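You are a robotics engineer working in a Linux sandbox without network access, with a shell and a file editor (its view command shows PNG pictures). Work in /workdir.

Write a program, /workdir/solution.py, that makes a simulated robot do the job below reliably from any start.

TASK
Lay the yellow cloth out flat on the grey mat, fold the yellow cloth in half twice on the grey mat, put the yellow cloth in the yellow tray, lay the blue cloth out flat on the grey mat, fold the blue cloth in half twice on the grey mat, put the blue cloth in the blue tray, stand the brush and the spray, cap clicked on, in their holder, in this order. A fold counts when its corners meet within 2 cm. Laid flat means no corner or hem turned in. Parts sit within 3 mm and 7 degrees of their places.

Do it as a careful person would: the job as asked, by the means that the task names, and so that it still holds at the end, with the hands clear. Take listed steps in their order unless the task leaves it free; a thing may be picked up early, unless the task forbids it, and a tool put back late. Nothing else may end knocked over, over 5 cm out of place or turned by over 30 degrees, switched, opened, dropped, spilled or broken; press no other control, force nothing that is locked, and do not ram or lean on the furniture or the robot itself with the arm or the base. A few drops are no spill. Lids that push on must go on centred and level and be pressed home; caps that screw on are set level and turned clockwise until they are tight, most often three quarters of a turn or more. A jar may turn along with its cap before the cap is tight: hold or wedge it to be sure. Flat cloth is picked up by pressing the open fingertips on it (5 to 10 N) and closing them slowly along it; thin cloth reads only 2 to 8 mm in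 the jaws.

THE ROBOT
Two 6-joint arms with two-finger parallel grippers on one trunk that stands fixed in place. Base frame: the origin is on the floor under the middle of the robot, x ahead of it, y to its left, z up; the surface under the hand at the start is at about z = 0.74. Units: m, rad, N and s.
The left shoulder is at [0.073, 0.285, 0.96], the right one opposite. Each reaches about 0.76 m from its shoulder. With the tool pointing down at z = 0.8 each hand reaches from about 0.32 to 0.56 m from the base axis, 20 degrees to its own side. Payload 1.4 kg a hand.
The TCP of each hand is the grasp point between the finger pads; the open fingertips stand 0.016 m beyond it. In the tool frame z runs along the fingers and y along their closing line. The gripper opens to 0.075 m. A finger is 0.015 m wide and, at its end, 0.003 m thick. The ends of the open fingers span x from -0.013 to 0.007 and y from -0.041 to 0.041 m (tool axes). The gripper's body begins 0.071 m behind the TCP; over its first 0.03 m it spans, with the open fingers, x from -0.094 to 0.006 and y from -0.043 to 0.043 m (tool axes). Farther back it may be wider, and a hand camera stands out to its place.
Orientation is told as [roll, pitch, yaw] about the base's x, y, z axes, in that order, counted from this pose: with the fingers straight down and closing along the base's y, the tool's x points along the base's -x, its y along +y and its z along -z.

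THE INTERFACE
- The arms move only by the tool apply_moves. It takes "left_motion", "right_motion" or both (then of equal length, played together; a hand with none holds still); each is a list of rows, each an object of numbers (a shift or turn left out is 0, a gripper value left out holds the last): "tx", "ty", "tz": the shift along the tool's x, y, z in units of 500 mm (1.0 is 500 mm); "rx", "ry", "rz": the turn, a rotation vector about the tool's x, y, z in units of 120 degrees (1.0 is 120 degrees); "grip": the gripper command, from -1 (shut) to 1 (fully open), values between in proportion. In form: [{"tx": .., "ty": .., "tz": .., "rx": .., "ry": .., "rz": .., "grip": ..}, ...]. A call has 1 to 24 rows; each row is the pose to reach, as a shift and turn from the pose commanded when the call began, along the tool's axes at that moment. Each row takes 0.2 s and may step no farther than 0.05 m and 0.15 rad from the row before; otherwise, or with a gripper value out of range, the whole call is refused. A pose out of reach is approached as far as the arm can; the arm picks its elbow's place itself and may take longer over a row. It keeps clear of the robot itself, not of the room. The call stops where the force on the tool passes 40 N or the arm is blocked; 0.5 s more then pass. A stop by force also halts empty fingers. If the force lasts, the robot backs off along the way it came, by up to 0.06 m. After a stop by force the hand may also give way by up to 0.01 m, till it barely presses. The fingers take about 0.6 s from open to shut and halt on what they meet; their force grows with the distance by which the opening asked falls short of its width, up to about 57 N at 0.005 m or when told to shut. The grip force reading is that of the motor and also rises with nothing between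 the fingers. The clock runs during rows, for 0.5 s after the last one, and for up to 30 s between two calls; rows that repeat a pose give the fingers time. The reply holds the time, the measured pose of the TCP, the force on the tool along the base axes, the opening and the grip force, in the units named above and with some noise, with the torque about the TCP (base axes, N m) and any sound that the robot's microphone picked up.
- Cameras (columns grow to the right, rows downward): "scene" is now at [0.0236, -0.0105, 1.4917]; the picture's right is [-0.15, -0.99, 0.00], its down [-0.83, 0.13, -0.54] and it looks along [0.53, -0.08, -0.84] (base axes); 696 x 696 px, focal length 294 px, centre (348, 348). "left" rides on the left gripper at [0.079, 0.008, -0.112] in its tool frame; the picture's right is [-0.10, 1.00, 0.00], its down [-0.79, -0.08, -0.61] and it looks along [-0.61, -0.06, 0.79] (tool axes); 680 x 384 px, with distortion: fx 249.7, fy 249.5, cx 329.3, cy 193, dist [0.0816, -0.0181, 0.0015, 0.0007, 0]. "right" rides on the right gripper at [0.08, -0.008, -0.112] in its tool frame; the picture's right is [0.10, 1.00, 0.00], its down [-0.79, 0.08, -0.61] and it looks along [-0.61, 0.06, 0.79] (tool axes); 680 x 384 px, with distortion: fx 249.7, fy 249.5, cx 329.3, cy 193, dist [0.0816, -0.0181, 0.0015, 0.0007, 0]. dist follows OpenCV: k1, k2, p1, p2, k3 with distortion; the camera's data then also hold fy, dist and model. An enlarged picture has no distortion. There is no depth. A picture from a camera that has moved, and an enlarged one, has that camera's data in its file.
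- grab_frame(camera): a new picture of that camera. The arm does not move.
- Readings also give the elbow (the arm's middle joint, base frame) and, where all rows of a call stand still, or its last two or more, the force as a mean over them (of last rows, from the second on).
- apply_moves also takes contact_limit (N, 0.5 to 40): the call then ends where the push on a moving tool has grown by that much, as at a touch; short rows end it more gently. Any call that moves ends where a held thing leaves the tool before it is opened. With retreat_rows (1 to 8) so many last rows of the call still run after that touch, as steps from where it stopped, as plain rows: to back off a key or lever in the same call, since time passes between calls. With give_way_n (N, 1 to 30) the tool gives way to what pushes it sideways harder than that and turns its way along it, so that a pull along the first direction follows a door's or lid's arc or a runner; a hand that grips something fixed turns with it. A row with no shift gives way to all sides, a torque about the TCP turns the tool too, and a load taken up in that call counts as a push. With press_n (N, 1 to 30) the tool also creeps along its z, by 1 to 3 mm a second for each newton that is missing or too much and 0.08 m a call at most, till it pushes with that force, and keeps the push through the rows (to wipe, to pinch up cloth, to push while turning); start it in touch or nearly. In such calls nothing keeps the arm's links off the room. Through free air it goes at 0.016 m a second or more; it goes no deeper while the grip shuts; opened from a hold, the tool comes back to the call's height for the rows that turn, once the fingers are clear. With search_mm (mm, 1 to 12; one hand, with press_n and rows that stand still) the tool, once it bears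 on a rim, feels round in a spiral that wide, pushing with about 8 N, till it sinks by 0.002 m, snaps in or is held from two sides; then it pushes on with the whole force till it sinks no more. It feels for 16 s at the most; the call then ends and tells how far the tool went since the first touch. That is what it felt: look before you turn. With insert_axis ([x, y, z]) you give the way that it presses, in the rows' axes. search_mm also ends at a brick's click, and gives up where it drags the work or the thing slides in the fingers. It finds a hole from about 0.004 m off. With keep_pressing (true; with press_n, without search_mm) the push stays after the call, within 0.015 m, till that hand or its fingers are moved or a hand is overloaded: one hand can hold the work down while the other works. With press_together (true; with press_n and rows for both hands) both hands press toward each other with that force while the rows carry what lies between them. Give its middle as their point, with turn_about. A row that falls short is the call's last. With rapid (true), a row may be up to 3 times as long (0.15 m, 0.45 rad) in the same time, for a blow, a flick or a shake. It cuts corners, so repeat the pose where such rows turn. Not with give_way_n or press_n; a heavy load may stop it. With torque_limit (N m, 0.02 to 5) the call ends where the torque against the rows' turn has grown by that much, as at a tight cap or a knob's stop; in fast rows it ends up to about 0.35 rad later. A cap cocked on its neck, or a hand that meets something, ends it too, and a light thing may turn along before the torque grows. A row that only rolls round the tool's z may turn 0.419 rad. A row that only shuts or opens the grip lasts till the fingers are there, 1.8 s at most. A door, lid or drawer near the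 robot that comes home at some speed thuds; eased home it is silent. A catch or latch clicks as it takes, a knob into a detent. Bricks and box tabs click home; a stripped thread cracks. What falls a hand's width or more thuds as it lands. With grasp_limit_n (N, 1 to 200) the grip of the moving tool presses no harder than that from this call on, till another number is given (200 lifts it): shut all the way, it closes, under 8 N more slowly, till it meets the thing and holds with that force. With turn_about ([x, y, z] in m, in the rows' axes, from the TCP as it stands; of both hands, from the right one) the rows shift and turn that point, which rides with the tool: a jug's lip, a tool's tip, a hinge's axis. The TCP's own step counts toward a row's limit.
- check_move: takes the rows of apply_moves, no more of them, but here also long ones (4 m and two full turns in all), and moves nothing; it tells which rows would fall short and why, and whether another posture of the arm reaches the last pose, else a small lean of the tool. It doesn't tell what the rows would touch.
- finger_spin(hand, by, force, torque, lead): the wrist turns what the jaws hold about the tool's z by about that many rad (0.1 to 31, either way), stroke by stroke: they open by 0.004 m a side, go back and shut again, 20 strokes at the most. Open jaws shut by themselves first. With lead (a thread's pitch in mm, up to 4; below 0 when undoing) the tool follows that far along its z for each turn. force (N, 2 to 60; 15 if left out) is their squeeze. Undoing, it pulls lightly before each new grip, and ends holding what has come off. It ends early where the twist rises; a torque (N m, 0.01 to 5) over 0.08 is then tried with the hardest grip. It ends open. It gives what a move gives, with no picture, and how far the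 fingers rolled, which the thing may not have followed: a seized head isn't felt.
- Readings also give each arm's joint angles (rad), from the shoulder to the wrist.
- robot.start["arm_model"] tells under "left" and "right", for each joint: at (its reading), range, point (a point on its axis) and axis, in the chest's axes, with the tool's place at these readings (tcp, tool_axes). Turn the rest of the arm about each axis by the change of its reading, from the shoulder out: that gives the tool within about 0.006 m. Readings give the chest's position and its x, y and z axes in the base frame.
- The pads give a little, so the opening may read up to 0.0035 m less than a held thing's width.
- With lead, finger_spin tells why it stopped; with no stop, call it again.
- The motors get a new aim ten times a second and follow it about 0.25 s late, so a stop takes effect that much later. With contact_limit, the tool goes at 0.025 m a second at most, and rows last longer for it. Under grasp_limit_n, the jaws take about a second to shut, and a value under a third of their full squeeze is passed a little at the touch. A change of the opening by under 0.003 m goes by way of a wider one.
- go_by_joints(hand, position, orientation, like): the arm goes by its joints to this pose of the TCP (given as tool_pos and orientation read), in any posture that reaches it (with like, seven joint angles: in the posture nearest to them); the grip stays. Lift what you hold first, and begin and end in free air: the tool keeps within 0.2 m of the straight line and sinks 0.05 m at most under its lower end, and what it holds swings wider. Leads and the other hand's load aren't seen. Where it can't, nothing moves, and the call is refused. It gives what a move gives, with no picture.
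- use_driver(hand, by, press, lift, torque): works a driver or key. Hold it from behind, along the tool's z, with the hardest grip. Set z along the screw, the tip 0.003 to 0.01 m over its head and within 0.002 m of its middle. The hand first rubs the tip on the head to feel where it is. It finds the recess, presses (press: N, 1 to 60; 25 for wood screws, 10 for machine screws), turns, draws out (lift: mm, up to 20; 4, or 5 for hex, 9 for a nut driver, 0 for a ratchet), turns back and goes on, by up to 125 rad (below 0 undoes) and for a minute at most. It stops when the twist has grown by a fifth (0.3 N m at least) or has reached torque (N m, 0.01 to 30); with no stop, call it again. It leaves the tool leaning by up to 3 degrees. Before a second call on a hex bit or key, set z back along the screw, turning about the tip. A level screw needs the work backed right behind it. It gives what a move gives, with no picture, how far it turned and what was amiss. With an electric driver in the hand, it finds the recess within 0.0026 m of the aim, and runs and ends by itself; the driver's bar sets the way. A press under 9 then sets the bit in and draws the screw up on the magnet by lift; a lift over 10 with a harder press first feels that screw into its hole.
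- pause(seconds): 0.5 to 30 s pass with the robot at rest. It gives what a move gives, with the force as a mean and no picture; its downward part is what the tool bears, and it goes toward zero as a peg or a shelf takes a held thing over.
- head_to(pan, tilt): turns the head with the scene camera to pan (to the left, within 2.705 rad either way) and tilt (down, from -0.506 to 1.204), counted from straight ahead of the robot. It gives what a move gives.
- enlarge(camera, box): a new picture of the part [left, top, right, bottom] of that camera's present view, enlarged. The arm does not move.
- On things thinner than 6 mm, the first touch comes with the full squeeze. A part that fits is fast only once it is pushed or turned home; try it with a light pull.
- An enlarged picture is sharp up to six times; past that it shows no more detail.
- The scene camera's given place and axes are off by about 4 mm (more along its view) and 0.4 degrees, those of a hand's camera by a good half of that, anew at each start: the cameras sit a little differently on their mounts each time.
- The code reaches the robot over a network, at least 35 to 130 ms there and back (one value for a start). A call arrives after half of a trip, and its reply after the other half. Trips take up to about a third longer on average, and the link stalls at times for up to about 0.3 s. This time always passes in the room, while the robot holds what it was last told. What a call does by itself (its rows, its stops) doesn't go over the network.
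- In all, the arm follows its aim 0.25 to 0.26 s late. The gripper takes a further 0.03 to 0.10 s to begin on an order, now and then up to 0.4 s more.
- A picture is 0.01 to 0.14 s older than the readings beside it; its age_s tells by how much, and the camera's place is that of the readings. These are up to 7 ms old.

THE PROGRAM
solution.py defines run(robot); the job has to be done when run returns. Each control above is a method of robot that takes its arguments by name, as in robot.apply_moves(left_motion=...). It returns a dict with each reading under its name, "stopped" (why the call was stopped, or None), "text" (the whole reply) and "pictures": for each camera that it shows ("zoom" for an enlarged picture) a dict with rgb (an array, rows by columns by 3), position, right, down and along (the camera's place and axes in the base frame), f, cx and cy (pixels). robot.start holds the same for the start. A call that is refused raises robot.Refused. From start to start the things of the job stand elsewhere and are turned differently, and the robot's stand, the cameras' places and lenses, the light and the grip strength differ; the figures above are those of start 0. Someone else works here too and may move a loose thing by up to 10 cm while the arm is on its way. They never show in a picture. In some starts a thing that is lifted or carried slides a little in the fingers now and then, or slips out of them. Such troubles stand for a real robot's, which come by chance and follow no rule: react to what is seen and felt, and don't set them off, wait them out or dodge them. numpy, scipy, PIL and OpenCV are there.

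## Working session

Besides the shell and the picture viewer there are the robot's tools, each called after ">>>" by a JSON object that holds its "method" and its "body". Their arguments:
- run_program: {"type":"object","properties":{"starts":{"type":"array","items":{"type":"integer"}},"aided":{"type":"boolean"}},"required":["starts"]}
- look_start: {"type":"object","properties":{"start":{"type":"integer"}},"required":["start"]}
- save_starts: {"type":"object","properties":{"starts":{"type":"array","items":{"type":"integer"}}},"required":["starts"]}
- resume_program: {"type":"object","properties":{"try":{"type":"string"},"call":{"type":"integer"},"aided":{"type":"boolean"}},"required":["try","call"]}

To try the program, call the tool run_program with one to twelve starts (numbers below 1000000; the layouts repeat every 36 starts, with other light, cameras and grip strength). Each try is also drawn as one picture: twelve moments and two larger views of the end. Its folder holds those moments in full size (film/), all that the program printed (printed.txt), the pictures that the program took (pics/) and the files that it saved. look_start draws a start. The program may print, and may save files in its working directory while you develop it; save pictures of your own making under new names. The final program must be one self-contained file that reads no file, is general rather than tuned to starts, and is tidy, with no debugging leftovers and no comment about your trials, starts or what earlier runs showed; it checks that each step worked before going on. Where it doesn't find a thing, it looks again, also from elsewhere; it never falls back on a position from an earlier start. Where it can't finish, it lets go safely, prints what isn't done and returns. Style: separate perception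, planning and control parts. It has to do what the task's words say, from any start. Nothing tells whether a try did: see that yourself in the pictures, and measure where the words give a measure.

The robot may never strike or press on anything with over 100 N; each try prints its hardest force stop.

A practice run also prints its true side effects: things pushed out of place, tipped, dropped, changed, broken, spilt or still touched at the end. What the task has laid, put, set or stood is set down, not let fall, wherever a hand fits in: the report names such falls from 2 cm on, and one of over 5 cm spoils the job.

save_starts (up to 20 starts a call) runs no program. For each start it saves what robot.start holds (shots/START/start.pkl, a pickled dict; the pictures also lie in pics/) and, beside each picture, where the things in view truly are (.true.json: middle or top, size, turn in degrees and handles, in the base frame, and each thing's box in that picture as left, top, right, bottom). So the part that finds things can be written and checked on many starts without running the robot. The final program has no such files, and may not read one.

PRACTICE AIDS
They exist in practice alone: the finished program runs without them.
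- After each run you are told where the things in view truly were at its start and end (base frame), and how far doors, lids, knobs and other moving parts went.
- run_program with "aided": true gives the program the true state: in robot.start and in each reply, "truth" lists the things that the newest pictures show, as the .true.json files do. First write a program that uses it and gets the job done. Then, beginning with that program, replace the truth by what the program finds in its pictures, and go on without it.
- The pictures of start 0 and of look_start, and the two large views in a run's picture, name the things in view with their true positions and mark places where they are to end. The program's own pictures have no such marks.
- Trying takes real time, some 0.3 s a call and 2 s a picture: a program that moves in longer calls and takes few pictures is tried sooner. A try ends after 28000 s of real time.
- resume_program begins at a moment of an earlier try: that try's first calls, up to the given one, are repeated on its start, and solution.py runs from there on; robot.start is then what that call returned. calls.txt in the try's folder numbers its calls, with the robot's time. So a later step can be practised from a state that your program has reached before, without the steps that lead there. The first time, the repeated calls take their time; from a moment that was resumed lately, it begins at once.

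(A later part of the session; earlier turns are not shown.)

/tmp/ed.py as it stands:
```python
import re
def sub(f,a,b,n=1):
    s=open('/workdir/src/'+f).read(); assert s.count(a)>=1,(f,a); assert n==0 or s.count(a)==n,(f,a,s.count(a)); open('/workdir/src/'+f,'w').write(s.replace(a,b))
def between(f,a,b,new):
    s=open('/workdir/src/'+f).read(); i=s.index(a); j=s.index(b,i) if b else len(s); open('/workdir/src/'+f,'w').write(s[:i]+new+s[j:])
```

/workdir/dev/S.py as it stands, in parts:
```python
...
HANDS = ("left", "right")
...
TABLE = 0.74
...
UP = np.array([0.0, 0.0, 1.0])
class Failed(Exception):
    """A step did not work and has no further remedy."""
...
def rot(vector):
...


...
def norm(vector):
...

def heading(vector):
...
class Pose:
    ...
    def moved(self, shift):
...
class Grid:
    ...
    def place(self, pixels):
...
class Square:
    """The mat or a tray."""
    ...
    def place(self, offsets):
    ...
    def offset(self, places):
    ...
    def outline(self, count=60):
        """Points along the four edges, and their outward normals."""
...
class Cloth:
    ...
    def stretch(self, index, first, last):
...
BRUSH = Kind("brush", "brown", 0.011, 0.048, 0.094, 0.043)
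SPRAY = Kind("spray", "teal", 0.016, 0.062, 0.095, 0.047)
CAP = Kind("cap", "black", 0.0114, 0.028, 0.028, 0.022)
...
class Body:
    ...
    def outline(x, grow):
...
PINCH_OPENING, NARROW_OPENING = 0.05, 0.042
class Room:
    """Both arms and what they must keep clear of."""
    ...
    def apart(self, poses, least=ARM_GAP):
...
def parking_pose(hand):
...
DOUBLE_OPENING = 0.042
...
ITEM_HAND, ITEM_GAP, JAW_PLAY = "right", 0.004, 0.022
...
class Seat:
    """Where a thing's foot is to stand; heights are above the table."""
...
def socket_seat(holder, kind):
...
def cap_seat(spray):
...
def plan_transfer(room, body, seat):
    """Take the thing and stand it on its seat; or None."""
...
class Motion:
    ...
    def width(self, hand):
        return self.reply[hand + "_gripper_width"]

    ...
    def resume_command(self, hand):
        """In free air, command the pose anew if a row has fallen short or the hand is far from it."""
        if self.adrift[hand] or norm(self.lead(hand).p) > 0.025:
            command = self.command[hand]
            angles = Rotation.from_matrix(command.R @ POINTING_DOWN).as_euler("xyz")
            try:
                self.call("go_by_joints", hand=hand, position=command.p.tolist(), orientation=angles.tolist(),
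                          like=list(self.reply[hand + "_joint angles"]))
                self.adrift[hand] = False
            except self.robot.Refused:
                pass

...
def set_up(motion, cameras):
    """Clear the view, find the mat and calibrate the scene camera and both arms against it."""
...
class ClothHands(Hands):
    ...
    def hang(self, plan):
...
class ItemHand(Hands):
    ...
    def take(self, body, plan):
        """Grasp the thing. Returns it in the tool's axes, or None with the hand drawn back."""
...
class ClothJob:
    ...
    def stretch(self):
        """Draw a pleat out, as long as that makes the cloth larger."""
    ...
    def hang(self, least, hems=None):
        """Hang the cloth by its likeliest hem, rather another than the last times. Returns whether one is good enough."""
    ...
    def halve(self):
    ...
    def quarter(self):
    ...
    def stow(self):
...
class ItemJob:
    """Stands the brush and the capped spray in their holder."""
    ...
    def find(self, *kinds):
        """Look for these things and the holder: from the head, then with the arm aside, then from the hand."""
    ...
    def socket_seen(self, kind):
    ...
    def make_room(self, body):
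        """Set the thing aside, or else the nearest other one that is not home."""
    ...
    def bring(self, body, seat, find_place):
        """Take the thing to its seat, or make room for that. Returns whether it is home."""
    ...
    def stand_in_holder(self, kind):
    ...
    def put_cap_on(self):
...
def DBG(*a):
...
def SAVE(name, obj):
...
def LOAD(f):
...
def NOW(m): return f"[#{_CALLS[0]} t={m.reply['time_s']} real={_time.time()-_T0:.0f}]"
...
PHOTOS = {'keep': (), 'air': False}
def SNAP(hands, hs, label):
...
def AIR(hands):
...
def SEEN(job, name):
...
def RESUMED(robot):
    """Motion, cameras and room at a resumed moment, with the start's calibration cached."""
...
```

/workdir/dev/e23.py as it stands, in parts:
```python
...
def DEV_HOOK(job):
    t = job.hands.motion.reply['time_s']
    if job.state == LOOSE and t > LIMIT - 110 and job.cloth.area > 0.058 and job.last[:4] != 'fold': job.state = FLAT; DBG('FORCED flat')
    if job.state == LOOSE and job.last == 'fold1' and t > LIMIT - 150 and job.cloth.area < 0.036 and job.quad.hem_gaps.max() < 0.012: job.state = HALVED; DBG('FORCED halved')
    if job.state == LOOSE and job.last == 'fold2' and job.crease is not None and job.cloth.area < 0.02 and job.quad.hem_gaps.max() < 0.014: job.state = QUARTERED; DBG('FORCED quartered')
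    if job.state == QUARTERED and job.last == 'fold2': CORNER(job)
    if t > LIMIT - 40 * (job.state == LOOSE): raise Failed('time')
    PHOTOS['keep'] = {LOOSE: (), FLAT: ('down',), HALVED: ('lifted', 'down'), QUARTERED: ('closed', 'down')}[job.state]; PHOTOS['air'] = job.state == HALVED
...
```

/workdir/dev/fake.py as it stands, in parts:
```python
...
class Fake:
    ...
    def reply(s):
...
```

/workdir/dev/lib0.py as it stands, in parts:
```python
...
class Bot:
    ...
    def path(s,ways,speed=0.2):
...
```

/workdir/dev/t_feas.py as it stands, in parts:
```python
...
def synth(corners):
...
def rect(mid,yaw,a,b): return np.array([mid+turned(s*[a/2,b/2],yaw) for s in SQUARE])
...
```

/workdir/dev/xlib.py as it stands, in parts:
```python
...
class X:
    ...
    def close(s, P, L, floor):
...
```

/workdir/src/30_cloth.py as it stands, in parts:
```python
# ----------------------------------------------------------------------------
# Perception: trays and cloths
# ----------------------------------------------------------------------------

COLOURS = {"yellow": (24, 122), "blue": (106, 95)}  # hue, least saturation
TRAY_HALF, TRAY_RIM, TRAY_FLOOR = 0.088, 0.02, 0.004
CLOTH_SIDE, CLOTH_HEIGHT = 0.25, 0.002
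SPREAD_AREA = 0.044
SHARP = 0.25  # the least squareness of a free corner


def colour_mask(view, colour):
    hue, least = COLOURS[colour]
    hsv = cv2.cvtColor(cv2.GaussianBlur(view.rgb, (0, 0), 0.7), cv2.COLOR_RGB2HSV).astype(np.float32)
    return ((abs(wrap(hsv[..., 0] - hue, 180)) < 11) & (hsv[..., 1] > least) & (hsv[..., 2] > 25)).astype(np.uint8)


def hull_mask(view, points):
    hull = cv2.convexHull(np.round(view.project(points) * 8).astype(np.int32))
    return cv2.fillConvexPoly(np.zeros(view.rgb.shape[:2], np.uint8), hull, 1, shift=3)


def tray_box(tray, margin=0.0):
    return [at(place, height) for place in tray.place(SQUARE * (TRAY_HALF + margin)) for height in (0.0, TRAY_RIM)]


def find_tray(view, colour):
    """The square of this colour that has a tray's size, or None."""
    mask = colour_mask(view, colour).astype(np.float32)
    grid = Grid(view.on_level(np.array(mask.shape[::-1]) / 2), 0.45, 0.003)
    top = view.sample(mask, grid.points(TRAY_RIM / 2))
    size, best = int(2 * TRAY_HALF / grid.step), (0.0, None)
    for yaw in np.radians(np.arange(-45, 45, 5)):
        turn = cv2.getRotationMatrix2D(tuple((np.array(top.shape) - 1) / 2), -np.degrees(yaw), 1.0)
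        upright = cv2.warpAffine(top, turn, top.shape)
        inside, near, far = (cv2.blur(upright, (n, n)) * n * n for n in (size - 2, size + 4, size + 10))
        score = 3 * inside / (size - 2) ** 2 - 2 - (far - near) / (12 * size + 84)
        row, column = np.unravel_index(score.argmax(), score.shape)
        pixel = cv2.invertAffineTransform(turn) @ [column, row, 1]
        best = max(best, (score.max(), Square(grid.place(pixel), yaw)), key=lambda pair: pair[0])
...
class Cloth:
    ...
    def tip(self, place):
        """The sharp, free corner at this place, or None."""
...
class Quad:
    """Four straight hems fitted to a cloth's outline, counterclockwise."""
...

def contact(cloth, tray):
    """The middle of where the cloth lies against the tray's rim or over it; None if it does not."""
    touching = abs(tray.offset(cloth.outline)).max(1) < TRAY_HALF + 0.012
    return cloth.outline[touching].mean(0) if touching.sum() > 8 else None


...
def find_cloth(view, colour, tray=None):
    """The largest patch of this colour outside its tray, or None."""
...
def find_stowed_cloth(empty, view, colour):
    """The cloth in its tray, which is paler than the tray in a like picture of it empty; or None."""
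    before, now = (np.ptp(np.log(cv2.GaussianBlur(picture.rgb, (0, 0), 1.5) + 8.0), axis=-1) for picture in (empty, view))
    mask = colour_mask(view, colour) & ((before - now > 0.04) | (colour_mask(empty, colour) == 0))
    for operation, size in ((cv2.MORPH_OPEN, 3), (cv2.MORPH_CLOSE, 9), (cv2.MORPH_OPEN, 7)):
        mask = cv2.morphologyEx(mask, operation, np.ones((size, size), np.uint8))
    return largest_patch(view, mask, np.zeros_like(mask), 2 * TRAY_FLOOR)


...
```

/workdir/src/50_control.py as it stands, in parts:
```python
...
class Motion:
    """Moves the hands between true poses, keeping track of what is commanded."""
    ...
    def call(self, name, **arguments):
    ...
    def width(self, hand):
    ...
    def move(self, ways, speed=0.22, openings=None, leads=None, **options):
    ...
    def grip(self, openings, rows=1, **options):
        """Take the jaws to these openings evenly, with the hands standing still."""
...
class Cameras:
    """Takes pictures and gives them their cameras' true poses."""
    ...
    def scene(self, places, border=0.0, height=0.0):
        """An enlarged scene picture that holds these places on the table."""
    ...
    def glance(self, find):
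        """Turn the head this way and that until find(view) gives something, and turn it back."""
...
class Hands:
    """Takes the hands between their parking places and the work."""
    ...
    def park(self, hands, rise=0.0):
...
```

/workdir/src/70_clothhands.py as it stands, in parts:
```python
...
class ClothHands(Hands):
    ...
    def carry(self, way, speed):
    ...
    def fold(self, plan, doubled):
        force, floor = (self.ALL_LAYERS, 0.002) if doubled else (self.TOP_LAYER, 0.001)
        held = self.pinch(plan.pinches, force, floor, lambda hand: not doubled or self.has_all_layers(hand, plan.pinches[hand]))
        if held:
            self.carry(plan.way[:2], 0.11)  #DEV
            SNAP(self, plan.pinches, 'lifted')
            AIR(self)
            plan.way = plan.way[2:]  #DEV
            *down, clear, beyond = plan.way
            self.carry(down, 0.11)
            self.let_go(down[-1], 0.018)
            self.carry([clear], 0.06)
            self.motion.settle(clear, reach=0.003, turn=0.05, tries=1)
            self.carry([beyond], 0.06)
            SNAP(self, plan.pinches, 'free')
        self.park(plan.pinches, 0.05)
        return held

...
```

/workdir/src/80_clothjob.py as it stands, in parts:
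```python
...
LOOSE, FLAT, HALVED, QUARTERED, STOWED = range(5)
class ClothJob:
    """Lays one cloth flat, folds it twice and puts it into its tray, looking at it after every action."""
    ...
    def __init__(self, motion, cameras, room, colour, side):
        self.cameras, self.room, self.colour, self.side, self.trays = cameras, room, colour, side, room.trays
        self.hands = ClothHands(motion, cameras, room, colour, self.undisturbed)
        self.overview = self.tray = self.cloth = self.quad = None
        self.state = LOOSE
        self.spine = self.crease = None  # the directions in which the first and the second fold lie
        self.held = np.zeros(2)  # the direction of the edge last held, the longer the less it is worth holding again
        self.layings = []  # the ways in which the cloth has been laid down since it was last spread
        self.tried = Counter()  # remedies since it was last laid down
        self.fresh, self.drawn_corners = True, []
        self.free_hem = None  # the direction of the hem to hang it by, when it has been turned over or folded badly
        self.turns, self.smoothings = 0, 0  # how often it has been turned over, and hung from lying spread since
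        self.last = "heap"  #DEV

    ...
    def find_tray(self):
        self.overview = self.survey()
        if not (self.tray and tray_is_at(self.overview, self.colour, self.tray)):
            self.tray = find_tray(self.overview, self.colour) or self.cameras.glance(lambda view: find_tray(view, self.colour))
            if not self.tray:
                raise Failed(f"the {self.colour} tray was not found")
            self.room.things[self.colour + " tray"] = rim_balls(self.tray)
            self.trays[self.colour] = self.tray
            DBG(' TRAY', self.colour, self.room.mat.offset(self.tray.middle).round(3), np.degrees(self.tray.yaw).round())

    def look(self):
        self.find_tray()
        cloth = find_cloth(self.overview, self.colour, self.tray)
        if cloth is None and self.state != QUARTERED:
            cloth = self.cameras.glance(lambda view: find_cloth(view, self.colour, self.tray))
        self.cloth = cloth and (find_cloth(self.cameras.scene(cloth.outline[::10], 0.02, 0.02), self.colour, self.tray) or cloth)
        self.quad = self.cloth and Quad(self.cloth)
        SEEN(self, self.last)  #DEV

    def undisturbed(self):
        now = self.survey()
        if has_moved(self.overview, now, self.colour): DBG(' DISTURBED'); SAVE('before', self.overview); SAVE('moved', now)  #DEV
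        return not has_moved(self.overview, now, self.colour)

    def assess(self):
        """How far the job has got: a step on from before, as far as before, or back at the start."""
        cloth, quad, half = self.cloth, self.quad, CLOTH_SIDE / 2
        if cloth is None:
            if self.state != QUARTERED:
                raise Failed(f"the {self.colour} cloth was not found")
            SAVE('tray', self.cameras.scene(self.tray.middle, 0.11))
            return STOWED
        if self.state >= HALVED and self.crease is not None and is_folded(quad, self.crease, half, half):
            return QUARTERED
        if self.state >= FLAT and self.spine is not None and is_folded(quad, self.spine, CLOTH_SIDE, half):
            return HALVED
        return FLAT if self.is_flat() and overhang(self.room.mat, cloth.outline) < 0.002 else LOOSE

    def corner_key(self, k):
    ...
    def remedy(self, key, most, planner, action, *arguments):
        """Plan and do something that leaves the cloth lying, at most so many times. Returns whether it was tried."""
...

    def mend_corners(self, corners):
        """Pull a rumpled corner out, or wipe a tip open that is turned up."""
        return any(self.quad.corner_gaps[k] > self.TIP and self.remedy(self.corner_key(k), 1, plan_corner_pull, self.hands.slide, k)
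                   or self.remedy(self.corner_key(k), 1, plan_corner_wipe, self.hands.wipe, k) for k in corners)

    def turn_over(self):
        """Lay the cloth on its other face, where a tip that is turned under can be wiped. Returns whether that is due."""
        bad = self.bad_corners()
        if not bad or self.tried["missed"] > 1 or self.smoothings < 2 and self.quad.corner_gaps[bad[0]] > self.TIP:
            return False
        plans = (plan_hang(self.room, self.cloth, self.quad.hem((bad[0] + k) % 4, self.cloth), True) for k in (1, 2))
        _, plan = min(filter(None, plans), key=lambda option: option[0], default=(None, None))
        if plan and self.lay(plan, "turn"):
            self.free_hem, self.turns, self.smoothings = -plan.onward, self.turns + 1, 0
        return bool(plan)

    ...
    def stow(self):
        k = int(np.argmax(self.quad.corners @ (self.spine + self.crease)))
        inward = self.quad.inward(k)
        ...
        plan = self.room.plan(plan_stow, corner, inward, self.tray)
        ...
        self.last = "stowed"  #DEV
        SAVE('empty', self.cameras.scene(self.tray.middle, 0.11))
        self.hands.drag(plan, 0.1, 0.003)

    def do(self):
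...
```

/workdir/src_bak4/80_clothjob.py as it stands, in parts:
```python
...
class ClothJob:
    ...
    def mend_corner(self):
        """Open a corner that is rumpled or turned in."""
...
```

View /tmp/a.png

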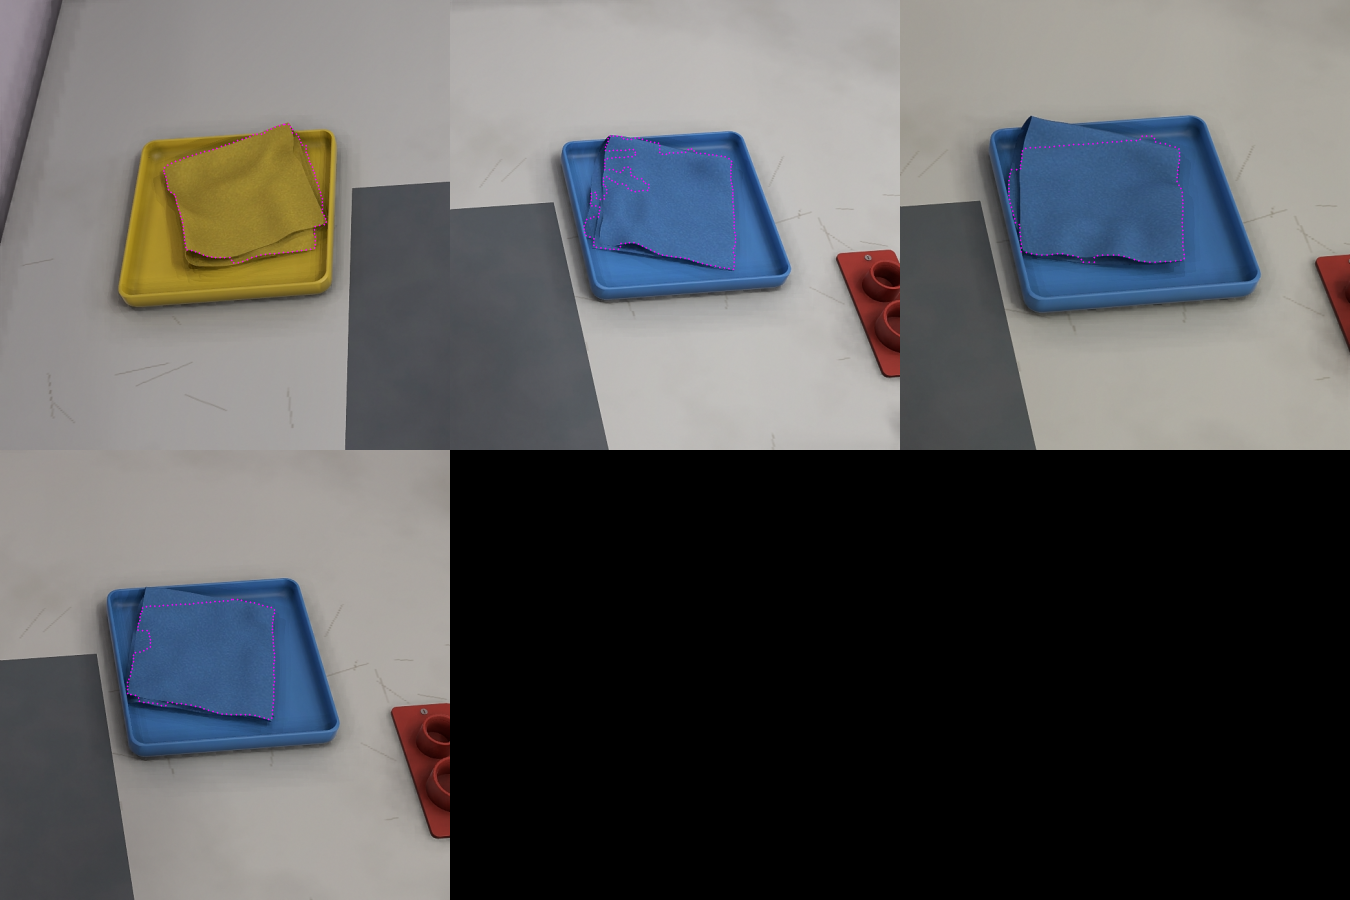

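```bash
cd /workdir && python3 - <<'EOF'
import sys; sys.path.insert(0,'dev')
from ed import *
f='30_cloth.py'
sub(f,'(before - now > 0.04)','(before - now > 0.025)')
sub(f,'''def contact(cloth, tray):''','''def is_stowed(cloth, tray):
    """Whether the cloth lies within the tray, neither bunched up nor come apart."""
    hull = cv2.convexHull(cloth.outline.astype(np.float32))
    return (abs(tray.offset(cloth.outline)).max() < TRAY_HALF + 0.03 and 0.012 < cv2.contourArea(hull) < 0.022
            and cv2.minEnclosingCircle(hull)[1] < 0.11)


def contact(cloth, tray):''')
f='80_clothjob.py'
sub(f,'''        self.overview = self.tray = self.cloth = self.quad = None
''','''        self.overview = self.tray = self.cloth = self.quad = None
        self.empty = None  # a picture of the tray from before the cloth was put into it
''')
sub(f,'''            self.trays[self.colour] = self.tray
''','''            self.trays[self.colour], self.empty = self.tray, None
''')
between(f,'    def look(self):','    def undisturbed(','''    def tray_view(self):
        return self.cameras.scene(self.tray.middle, TRAY_HALF + 0.02)

    def look(self):
        self.find_tray()
        cloth = find_cloth(self.overview, self.colour, self.tray)
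        if cloth is None and self.state != QUARTERED:
            cloth = self.cameras.glance(lambda view: find_cloth(view, self.colour, self.tray))
        if cloth:
            cloth = find_cloth(self.cameras.scene(cloth.outline[::10], 0.02, 0.02), self.colour, self.tray) or cloth
        elif self.empty:
            cloth = find_stowed_cloth(self.empty, self.tray_view(), self.colour)
        self.cloth, self.quad = cloth, cloth and Quad(cloth)
        SEEN(self, self.last)  #DEV

''')
sub(f,'''        if cloth is None:
            if self.state != QUARTERED:
                raise Failed(f"the {self.colour} cloth was not found")
            SAVE('tray', self.cameras.scene(self.tray.middle, 0.11))
            return STOWED
''','''        if self.state == QUARTERED and (cloth is None or is_stowed(cloth, self.tray)):
            return STOWED
        if cloth is None:
            raise Failed(f"the {self.colour} cloth was not found")
''')
between(f,'    def mend_corners(','    def turn_over(','''    def mend_corner(self, k):
        """Pull a rumpled corner out, or wipe a tip open that is turned up; pull too where there is no way to wipe."""
        key = self.corner_key(k)
        pull, wipe = (key, 1, plan_corner_pull, self.hands.slide, k), (key, 1, plan_corner_wipe, self.hands.wipe, k)
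        if self.quad.corner_gaps[k] > self.TIP and self.remedy(*pull) or self.remedy(*wipe):
            return True
        self.tried[plan_corner_wipe, key] += 1
        return self.tried[plan_corner_wipe, key] == 1 and self.remedy(*pull)

    def mend_corners(self, corners):
        return any(map(self.mend_corner, corners))

''')
sub(f,'''        SAVE('empty', self.cameras.scene(self.tray.middle, 0.11))
''','''        self.empty = self.tray_view()
        SAVE('empty', self.empty)
''')
f='70_clothhands.py'
sub(f,'''            self.carry(plan.way[:2], 0.11)  #DEV
            SNAP(self, plan.pinches, 'lifted')
            AIR(self)
            plan.way = plan.way[2:]  #DEV
''','')
f='50_control.py'
s=open('src/'+f).read().rstrip('\n')+'''

    def stand_down(self):
        """Set down whatever a hand still holds, and park both."""
        for hand in HANDS:
            if self.motion.opening[hand] == 0:
                pose = self.motion.pose(hand)
                if self.motion.width(hand) > 0.0005:
                    self.motion.move({hand: [pose.moved((TABLE + 0.01 - pose.tip[2]) * UP)]}, speed=0.05, contact_limit=6)
                self.motion.grip({hand: PINCH_OPENING})
            if norm(self.motion.pose(hand).p - parking_pose(hand).p) > 0.03:
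                self.park([hand], 0.06)
'''
open('src/'+f,'w').write(s+'\n')
open('src/90_job.py','w').write('''
# ----------------------------------------------------------------------------
# The whole job
# ----------------------------------------------------------------------------

STEPS = ("lay flat, fold twice and stow the yellow cloth", "lay flat, fold twice and stow the blue cloth",
         "stand the brush in the holder", "click the cap on the spray", "stand the spray in the holder")


def do_steps(motion, cameras, room):
    """Work through the steps, yielding after each."""
    items = ItemJob(motion, cameras, room)
    cloths = [ClothJob(motion, cameras, room, colour, side) for colour, side in (("yellow", 1), ("blue", -1))]
    for cloth in cloths:
        cloth.find_tray()
    for cloth in cloths:
        items.look()
        yield cloth.do()
    yield items.stand_in_holder(BRUSH)
    yield items.put_cap_on()
    for kind in (SPRAY, BRUSH):
        items.stand_in_holder(kind)
    yield items.put_cap_on()


def run(robot):
    motion = Motion(robot)
    cameras, room, done = Cameras(motion), None, 0
    try:
        room = Room(motion.arms, set_up(motion, cameras))
        for _ in do_steps(motion, cameras, room):
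            print("Done:", STEPS[done])
            done += 1
    except (Failed, robot.Refused) as reason:
        if room:
            Hands(motion, cameras, room).stand_down()
        print(f"Stopped: {reason}.\\nNot done:", "; ".join(STEPS[done:]))
''')
EOF
cat > dev/e24.py <<'EOF'
LIMIT = 520
LANES = {5: ('blue items', None, 0.042), 35: ('blue items', None, 0.056), 18: ('items yellow blue', None, 0.042), 21: ('items yellow blue', None, 0.056),
         32: ('items blue yellow', None, 0.042), 16: ('items yellow blue', None, 0.056), 11: ('items blue yellow', None, 0.056), 28: ('items yellow blue', None, 0.042),
         2: ('items yellow', 'brush', 0.056), 13: ('items yellow', 'spray', 0.042), 27: ('items yellow', 'cap', 0.042), 31: ('items yellow', 'brush', 0.056)}
_LIM = [LIMIT]
def DEV_HOOK(job):
    t = job.hands.motion.reply['time_s']; L = _LIM[0]
    if job.state == LOOSE and t > L - 110 and job.cloth.area > 0.058 and job.last[:4] != 'fold': job.state = FLAT; DBG('FORCED flat')
    if t > L - 40 * (job.state == LOOSE): raise Failed('time')
    PHOTOS['keep'] = {LOOSE: (), FLAT: (), HALVED: ('closed', 'down'), QUARTERED: ()}[job.state]
def KNOCK(job, kind):
    body, = job.find(kind); H = job.hand
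    plan = plan_transfer(job.room, body, Seat(body.foot.copy(), 0.0, 0.03)); held = H.take(body, plan)
    if held:
        p = H.pose(); H.move(p.moved(0.015 * UP), Pose(p.p + [-0.02, 0, 0.015], p.R @ rot([0, 0.75, 0])), speed=0.1); H.motion.grip({ITEM_HAND: 0.06}); H.motion.call('pause', seconds=1.0)
    H.park([ITEM_HAND], 0.07); DBG('KNOCKED', kind.name, NOW(H.motion))
def run(robot):
    global DOUBLE_OPENING
    try:
        no = int(_os.getcwd().split('start')[-1].split('_')[0]); order, knock, DOUBLE_OPENING = LANES[no]
        m, c, room = RESUMED(robot); DBG(LANES[no]); PHOTOS['after'] = True
        jobs = {cc: ClothJob(m, c, room, cc, s) for cc, s in (('yellow', 1), ('blue', -1))}
        for j in jobs.values(): j.find_tray()
        items = ItemJob(m, c, room); items.ATTEMPTS = 3
        for what in order.split():
            _LIM[0] = LIMIT - 150 * (what != 'items' and order.endswith('items'))
            try:
                if what == 'items':
                    if knock: KNOCK(items, {k.name: k for k in (BRUSH, SPRAY, CAP)}[knock])
                    for step in (lambda: items.stand_in_holder(BRUSH), items.put_cap_on, lambda: items.stand_in_holder(SPRAY)):
                        try: step(); DBG('STEP OK', NOW(m))
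                        except Failed as e: DBG('FAILED', e)
                elif m.reply['time_s'] < LIMIT - 130:
                    items.look(); jobs[what].do(); DBG('DONE', what, NOW(m))
            except Failed as e: DBG('FAILED', e)
            except Exception:
                import traceback; DBG(traceback.format_exc()); Hands(m, c, room).stand_down()
    except Exception:
        import traceback; DBG(traceback.format_exc())
EOF
python3 build.py dev/e24.py && cat dev/t_feas.py && python3 dev/t_stowed.py 048_start14 048_start4 048_start8
```

```text
"""Feasibility of the cloth plans over all layouts, with synthetic cloths."""
import sys,json,time,os
sys.path.insert(0,'/workdir/dev'); from S import *
os.chdir('/tmp')
def synth(corners):
    mid=np.mean(corners,0)
    v=View(dict(rgb=np.zeros((400,400,3),np.uint8),position=[*mid,1.74],right=[0,-1,0],down=[-1,0,0],along=[0,0,-1],f=1000,cx=200,cy=200))
    cv2.fillPoly(v.rgb,[np.round(v.project([at(c,0.002) for c in corners])*8).astype(np.int32)],(230,190,30),shift=3)
    c=find_cloth(v,'yellow'); return c,Quad(c)
def rect(mid,yaw,a,b): return np.array([mid+turned(s*[a/2,b/2],yaw) for s in SQUARE])
def layout(no):
    T={t['name']:t for t in json.load(open(f'/workdir/shots/{no}/pics/000_scene.true.json'))['things']}
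    mat=Square(np.array(T['grey mat']['top'][:2]),0.0); room=Room({h:Arm(h) for h in HANDS},mat)
    trays={s:Square(mat.place([0.14,0.272*s]),0.0) for s in (1,-1)}
    for s in trays: room.things[f't{s}']=rim_balls(trays[s])
    for n,r,h in (('screen spray',0.016,0.092),('dust brush',0.013,0.094),('spray cap',0.012,0.029)):
        if n in T: room.things[n]=column_balls(T[n]['centre'][:2],r,h)
    return mat,room,trays,T
def grid_layout(x,y):
    mat=Square(np.array([x,y]),0.0); room=Room({h:Arm(h) for h in HANDS},mat)
    trays={s:Square(mat.place([0.14,0.272*s]),0.0) for s in (1,-1)}
    for s in trays: room.things[f't{s}']=rim_balls(trays[s])
    return mat,room,trays
def ramp_of(p): return round((norm(np.mean([p.way[-9][h].tip[:2]-p.way[-3][h].tip[:2] for h in HANDS],0))-0.104)/0.11,1),trail_of(p)
if __name__=='__main__':
  for x,y in itertools.product([float(a) for a in sys.argv[1:]],(-0.04,0.01,0.06,0.11,0.16)):
    mat,room,trays=grid_layout(x,y); t=time.time(); out=[]
    cl,q=synth(rect(mat.middle,0.02,0.25,0.25))
    for side in (1,-1):
        p=plan_first_fold(room,q,side); out+=['| f1',p and (int(round(np.degrees(heading(p.onward)))),ramp_of(p))]
        if not p: continue
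        ends=np.mean([p.way[-3][h].tip[:2] for h in HANDS],0); mid=ends-p.onward*(0.104-0.0625)
        p2=plan_second_fold(room,mid+0.0625*p.onward,mid-0.0625*p.onward,trays[side]); out+=['f2',p2 and (int(round(np.degrees(heading(p2.onward)))),ramp_of(p2))]
        if not p2: continue
        ends=np.mean([p2.way[-3][h].tip[:2] for h in HANDS],0); mid=ends-p2.onward*(0.104-0.0625); spine=left_of(p2.onward)*np.sign(p.onward[1])
        corner=mid+0.0625*(spine+p2.onward); p3=plan_stow(room,corner,-unit(spine+p2.onward),trays[side])
        out+=[(mid-mat.middle).round(2),'st',p3 and (int(round(np.degrees(heading(p3.onward)))),round(float(list(p3.pinches.values())[0].lean),1))]
    print(mat.middle,*out,f'{time.time()-t:.0f}s',flush=True)
048_start14 yellow 168 [116. 155. 133. 127.] [13. 15. 11.  3.] [12. 11.  3.  6.]
048_start14 blue 168 [134. 111. 137. 141.] [2. 1. 1. 6.] [ 1. 21. 22.  7.]
048_start4 blue 156 [133. 142. 108. 124.] [ 3. 12. 13.  2.] [ 2.  5. 11.  6.]
048_start8 blue 160 [129. 118. 137. 127.] [3. 2. 6. 1.] [1. 8. 3. 3.]
```

```bash
cd /workdir && sed -i 's/,1),trail_of(p)/,1)/; s/plan_first_fold(room,q,side)/room.plan(plan_first_fold,cl,q,side)/; s/p2=plan_second_fold(room,/p2=room.plan(plan_second_fold,/; s/p3=plan_stow(room,/p3=room.plan(plan_stow,/' dev/t_feas.py && (python3 dev/t_feas.py 0.383 0.433 > /tmp/f0.txt 2>&1 &); python3 dev/t_feas.py 0.483 0.533 > /tmp/f1.txt 2>&1; while pgrep -f t_feas >/dev/null; do sleep 2; done; cat /tmp/f0.txt /tmp/f1.txt | sed 's/np.float64//g'
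cat > dev/fake2.py <<'EOF'
"""Dry run of the control code with a perfect fake robot."""
import sys,os; sys.path.insert(0,'/workdir/dev'); sys.argv=sys.argv[:1]
from fake import *
import S as _unused
import importlib; S=sys.modules['sol']
os.chdir('/tmp'); open('log.txt','w').close()
class F2(Fake):
    Refused=RuntimeError; thick=0.0015
    def reply(s):
        r=Fake.reply(s); r['text']='heard: snap'
        for h in S.HANDS: r[h+'_gripper_width']=max(s.w[h],s.thick); r[h+'_joint angles']=[0]*7
        return r
r=F2(); m=S.Motion(r); c=S.Cameras(m); mat=S.Square(np.array([0.433,0.01]),0.0); room=S.Room(m.arms,mat)
V=S.LOAD('/workdir/runs/022_start0/d001_items.pk'); c.scene=lambda *a,**k: V; c.close_up=lambda *a: V; c.whole=lambda *a: V
j=S.ItemJob(m,c,room); j.look(); print(j.bodies.keys(),j.holder)
for k in (S.BRUSH,S.CAP,S.SPRAY):
    r.thick=2*k.radius; b=j.bodies[k]
    print(k.name,j.bring(b,S.cap_seat(j.bodies[S.SPRAY]) if k is S.CAP else S.socket_seat(j.holder,k),j.collar_seen if k is S.CAP else lambda: j.socket_seen(k)),r.t)
r.thick=0.032; j.make_room(j.bodies[S.SPRAY]); j.hand.stand_down(); r.thick=0.0015
for f in ('/workdir/runs/022_start18/d041_items.pk',):
    import glob; V=S.LOAD(sorted(glob.glob('/workdir/runs/022_start18/d*_items.pk'))[-1]); j.holder=None; j.look(); print(j.bodies)
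V=S.LOAD('/workdir/runs/022_start0/d001_items.pk'); j.holder=None; j.look()
from t_feas import synth,rect
cj=S.ClothJob(m,c,room,'yellow',1); cj.hands.undisturbed=lambda: True; cj.hands.has_all_layers=lambda *a: True; cj.tray=S.Square(mat.place([0.14,0.272]),0.0); room.trays['yellow']=cj.tray
cj.cloth,cj.quad=synth(rect(mat.middle,0.02,0.25,0.25)); cj.halve(); print('halved',r.t,cj.spine)
cj.cloth,cj.quad=synth(rect(mat.middle,S.heading(cj.spine),0.125,0.25)); cj.quarter(); print('quartered',r.t,cj.crease)
cj.cloth,cj.quad=synth(rect(mat.middle+[-0.04,0.05],S.heading(cj.crease),0.125,0.125)); cj.stow(); print('stowed',r.t,cj.last)
cj.cloth,cj.quad=synth(rect(mat.middle,0.02,0.25,0.25)); print(cj.mend_corner(0),cj.mend_corner(0),cj.stretch(),cj.hang(-9),r.t)
EOF
python3 dev/fake2.py; cut -c1-170 /tmp/log.txt | head -50
```

```text
[ 0.383 -0.04 ] | f1 (60, 0.5) f2 (0, 1.0) [0.05 0.05] st (30, 0.2) | f1 (-60, 0.5) f2 (0, 1.0) [ 0.05 -0.05] st (-30, 0.1) 7s
[0.383 0.01 ] | f1 (60, 0.6) f2 (0, 1.0) [0.05 0.05] st (30, 0.1) | f1 (-60, 0.5) f2 (0, 1.0) [ 0.05 -0.05] st (-30, 0.1) 8s
[0.383 0.06 ] | f1 (60, 0.5) f2 (0, 1.0) [0.05 0.05] st (30, 0.1) | f1 (-60, 0.6) f2 (0, 1.0) [ 0.05 -0.05] st (-30, 0.2) 8s
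[0.383 0.11 ] | f1 (60, 0.6) f2 (0, 1.0) [0.05 0.05] st (30, 0.1) | f1 (-60, 0.6) f2 (0, 1.0) [ 0.05 -0.05] st (-30, 0.3) 6s
[0.383 0.16 ] | f1 (60, 0.6) f2 (0, 1.0) [0.05 0.05] st (30, 0.1) | f1 (60, 0.6) f2 (-90, 1.0) [ 0.05 -0.05] st (-30, 0.4) 11s
[ 0.433 -0.04 ] | f1 (60, 1.0) f2 (0, 1.0) [0.   0.05] st (30, 0.2) | f1 (-60, 1.0) f2 (0, 1.0) [ 0.   -0.05] st (-30, 0.1) 2s
[0.433 0.01 ] | f1 (60, 1.0) f2 (0, 1.0) [0.   0.05] st (30, 0.1) | f1 (-60, 1.0) f2 (0, 1.0) [ 0.   -0.05] st (-30, 0.1) 2s
[0.433 0.06 ] | f1 (60, 1.0) f2 (0, 1.0) [0.   0.05] st (30, 0.1) | f1 (-60, 1.0) f2 (0, 1.0) [ 0.   -0.05] st (-30, 0.2) 2s
[0.433 0.11 ] | f1 (60, 1.0) f2 (0, 1.0) [0.   0.05] st (30, 0.1) | f1 (-70, 1.0) f2 (0, 1.0) [ 0.   -0.05] st (-30, 0.3) 3s
[0.433 0.16 ] | f1 (60, 1.0) f2 (0, 1.0) [0.   0.05] st (30, 0.1) | f1 (-70, 1.0) f2 (0, 1.0) [ 0.   -0.05] st (-30, 0.4) 3s
[ 0.483 -0.04 ] | f1 (70, 1.0) f2 (0, 1.0) [-0.05  0.05] st (30, 0.2) | f1 (-60, 1.0) f2 (0, 1.0) [-0.05 -0.05] st (-30, 0.1) 3s
[0.483 0.01 ] | f1 (60, 1.0) f2 (0, 1.0) [-0.05  0.05] st (30, 0.1) | f1 (-60, 1.0) f2 (0, 1.0) [-0.05 -0.05] st (-30, 0.1) 2s
[0.483 0.06 ] | f1 (60, 1.0) f2 (0, 1.0) [-0.05  0.05] st (30, 0.1) | f1 (-70, 1.0) f2 (0, 1.0) [-0.05 -0.05] st (-30, 0.2) 2s
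[0.483 0.11 ] | f1 (60, 1.0) f2 (0, 1.0) [-0.05  0.05] st (30, 0.1) | f1 (-70, 1.0) f2 (0, 1.0) [-0.05 -0.05] st (-30, 0.3) 2s
[0.483 0.16 ] | f1 (60, 1.0) f2 (0, 1.0) [-0.05  0.05] st (30, 0.1) | f1 (-120, 0.5) f2 (0, 1.0) [-0.05 -0.05] st (-30, 0.4) 6s
[ 0.533 -0.04 ] | f1 (80, 1.0) f2 (0, 1.0) [-0.05  0.05] st (30, 0.4) | f1 (-80, 1.0) f2 (0, 1.0) [-0.05 -0.05] st (-30, 0.2) 7s
[0.533 0.01 ] | f1 (80, 1.0) f2 (0, 1.0) [-0.05  0.05] st (30, 0.3) | f1 (-80, 1.0) f2 (0, 1.0) [-0.05 -0.05] st (-30, 0.3) 7s
[0.533 0.06 ] | f1 (80, 1.0) f2 (0, 1.0) [-0.05  0.05] st (30, 0.2) | f1 (-80, 1.0) f2 (0, 1.0) [-0.05 -0.05] st (-30, 0.4) 6s
[0.533 0.11 ] | f1 (80, 1.0) f2 (0, 1.0) [-0.05  0.05] st (30, 0.1) | f1 (-80, 1.0) f2 (0, 1.0) [-0.05 -0.05] st (-30, 0.5) 4s
[0.533 0.16 ] | f1 None | f1 None 16s
dict_keys([Kind(name='brush', colour='brown', radius=0.011, coloured=0.048, height=0.094, grip_height=0.043), Kind(name='spray', colour='teal', radius=0.016, coloured=0.062, height=0.095, grip_height=0.047), Kind(name='cap', colour='black', radius=0.0114, coloured=0.028, height=0.028, grip_height=0.022)]) Square(middle=array([ 0.4549, -0.429 ]), yaw=np.float64(-0.00821985666069615))
brush True 18.800000000000004
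cap True 39.10000000000001
spray True 58.300000000000026
{Kind(name='brush', colour='brown', radius=0.011, coloured=0.048, height=0.094, grip_height=0.043): Body(kind=Kind(name='brush', colour='brown', radius=0.011, coloured=0.048, height=0.094, grip_height=0.043), foot=array([ 0.476 , -0.3821,  0.743 ]), axis=array([0., 0., 1.])), Kind(name='spray', colour='teal', radius=0.016, coloured=0.062, height=0.095, grip_height=0.047): Body(kind=Kind(name='spray', colour='teal', radius=0.016, coloured=0.062, height=0.095, grip_height=0.047), foot=array([ 0.4275, -0.3817,  0.743 ]), axis=array([0., 0., 1.])), Kind(name='cap', colour='black', radius=0.0114, coloured=0.028, height=0.028, grip_height=0.022): Body(kind=Kind(name='cap', colour='black', radius=0.0114, coloured=0.028, height=0.028, grip_height=0.022), foot=array([ 0.4275, -0.3817,  0.809 ]), axis=array([0., 0., 1.]))}
halved 101.70000000000006 [0.5   0.866]
quartered 127.80000000000007 [ 1. -0.]
stowed 146.30000000000004 stowed
True False False True 186.1999999999999
look {'brush': [0.498, -0.5019, 0.0], 'spray': [0.3741, -0.5382, 0.0], 'cap': [0.3269, -0.3132, 0.0]} [#0 t=0 real=2]
   ! 1 apply_moves None ['heard: snap']
  sight brush expected [0.498, -0.5019, 0.0] seen ([0.0, 0.0, 0.0], [0.498, -0.5019, 0.0], 0.92)
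   ! 2 apply_moves None ['heard: snap']
  sight brush expected [0.498, -0.5019, 0.0] seen ([0.0, 0.0, 0.0], [0.498, -0.5019, 0.0], 0.92)
   ! 3 apply_moves None ['heard: snap']
   ! 4 apply_moves None ['heard: snap']
   ! 5 apply_moves None ['heard: snap']
   ! 6 apply_moves None ['heard: snap']
 took brush [ 6.   1.8 38.4] [-0.19  -0.002 -0.982] r [ 0.497 -0.504] z=22.2 tilt=-0.1 w=22.0 g=0 F=[0. 0. 0.] t=7.2 #6
   ! 7 apply_moves None ['heard: snap']
 carried r [ 0.482 -0.432] z=63.3 tilt=0.0 w=22.0 g=0 F=[0. 0. 0.] t=9.1 #7
  held brush expected [0.4809, -0.4306, 0.0412] seen None
  holder (array([ 0., -0.]), np.float64(-0.5))
   ! 8 apply_moves None ['heard: snap']
  hover [  2.7  -0.9 -18.2] r [ 0.478 -0.43 ] z=43.4 tilt=-0.3 w=22.0 g=0 F=[0. 0. 0.] t=10.2 #8
   ! 9 apply_moves None ['heard: snap']
  hover [  0.3  -0.1 -18.1] r [ 0.481 -0.431] z=43.3 tilt=-0.3 w=22.0 g=0 F=[0. 0. 0.] t=11.9 #9
   ! 10 apply_moves None ['heard: snap']
  down [ 0.3 -0.1  2. ] r [ 0.481 -0.431] z=23.2 tilt=-0.3 w=22.0 g=0 F=[0. 0. 0.] t=13.2 #10 [0.4796, -0.4292, 0.001]
   ! 11 apply_moves None ['heard: snap']
   ! 12 apply_moves None ['heard: snap']
  released [-0. -0.  0.] r [ 0.481 -0.431] z=23.2 tilt=-0.3 w=44.0 g=0 F=[0. 0. 0.] t=14.8 #12
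   ! 13 apply_moves None ['heard: snap']
   ! 14 apply_moves None ['heard: snap']
   ! 15 apply_moves None ['heard: snap']
  sight cap expected [0.3269, -0.3132, 0.0] seen ([0.0, 0.0, 0.0], [0.3269, -0.3132, 0.0], 1.0)
   ! 16 apply_moves None ['heard: snap']
  sight cap expected [0.3269, -0.3132, 0.0] seen ([0.0, 0.0, 0.0], [0.3269, -0.3132, 0.0], 1.0)
   ! 17 apply_moves None ['heard: snap']
   ! 18 apply_moves None ['heard: snap']
   ! 19 apply_moves None ['heard: snap']
   ! 20 apply_moves None ['heard: snap']
 took cap [ 1.5  1.7 19.7] [-0.19  -0.002 -0.982] r [ 0.327 -0.315] z=3.0 tilt=-0.1 w=22.8 g=0 F=[0. 0. 0.] t=25.2 #20
   ! 21 apply_moves None ['heard: snap']
 carried r [ 0.377 -0.54 ] z=111.3 tilt=0.0 w=22.8 g=0 F=[0. 0. 0.] t=28.1 #21
  held cap expected [0.3761, -0.5397, 0.1084] seen None
  sight spray expected [0.3741, -0.5382, 0.0] seen ([0.0, 0.0, 0.0], [0.3741, -0.5382, 0.0], 1.0)
  collar [-0.8  0.5]
   ! 22 apply_moves None ['heard: snap']
  hover [  1.9  -1.4 -11.5] r [ 0.372 -0.537] z=80.6 tilt=0.0 w=22.8 g=0 F=[0. 0. 0.] t=29.4 #22
   ! 23 apply_moves None ['heard: snap']
  hover [  0.2  -0.1 -11.5] r [ 0.374 -0.538] z=80.6 tilt=0.0 w=22.8 g=0 F=[0. 0. 0.] t=31.1 #23
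   ! 24 apply_moves None ['heard: snap']
  down [ 0.2 -0.1  2. ] r [ 0.374 -0.538] z=67.0 tilt=0.0 w=22.8 g=0 F=[0. 0. 0.] t=32.2 #24 [0.3732, -0.5376, 0.064]
   ! 25 apply_moves None ['heard: snap']
  pushed 20.0 [-3.   2.3 -5.3] r [ 0.371 -0.536] z=61.7 tilt=0.0 w=22.8 g=0 F=[0. 0. 0.] t=33.9 #25
   ! 26 apply_moves None ['heard: snap']
   ! 27 apply_moves None ['heard: snap']
  released [-0.  0. -0.] r [ 0.371 -0.536] z=61.7 tilt=0.0 w=44.8 g=0 F=[0. 0. 0.] t=35.5 #27
```

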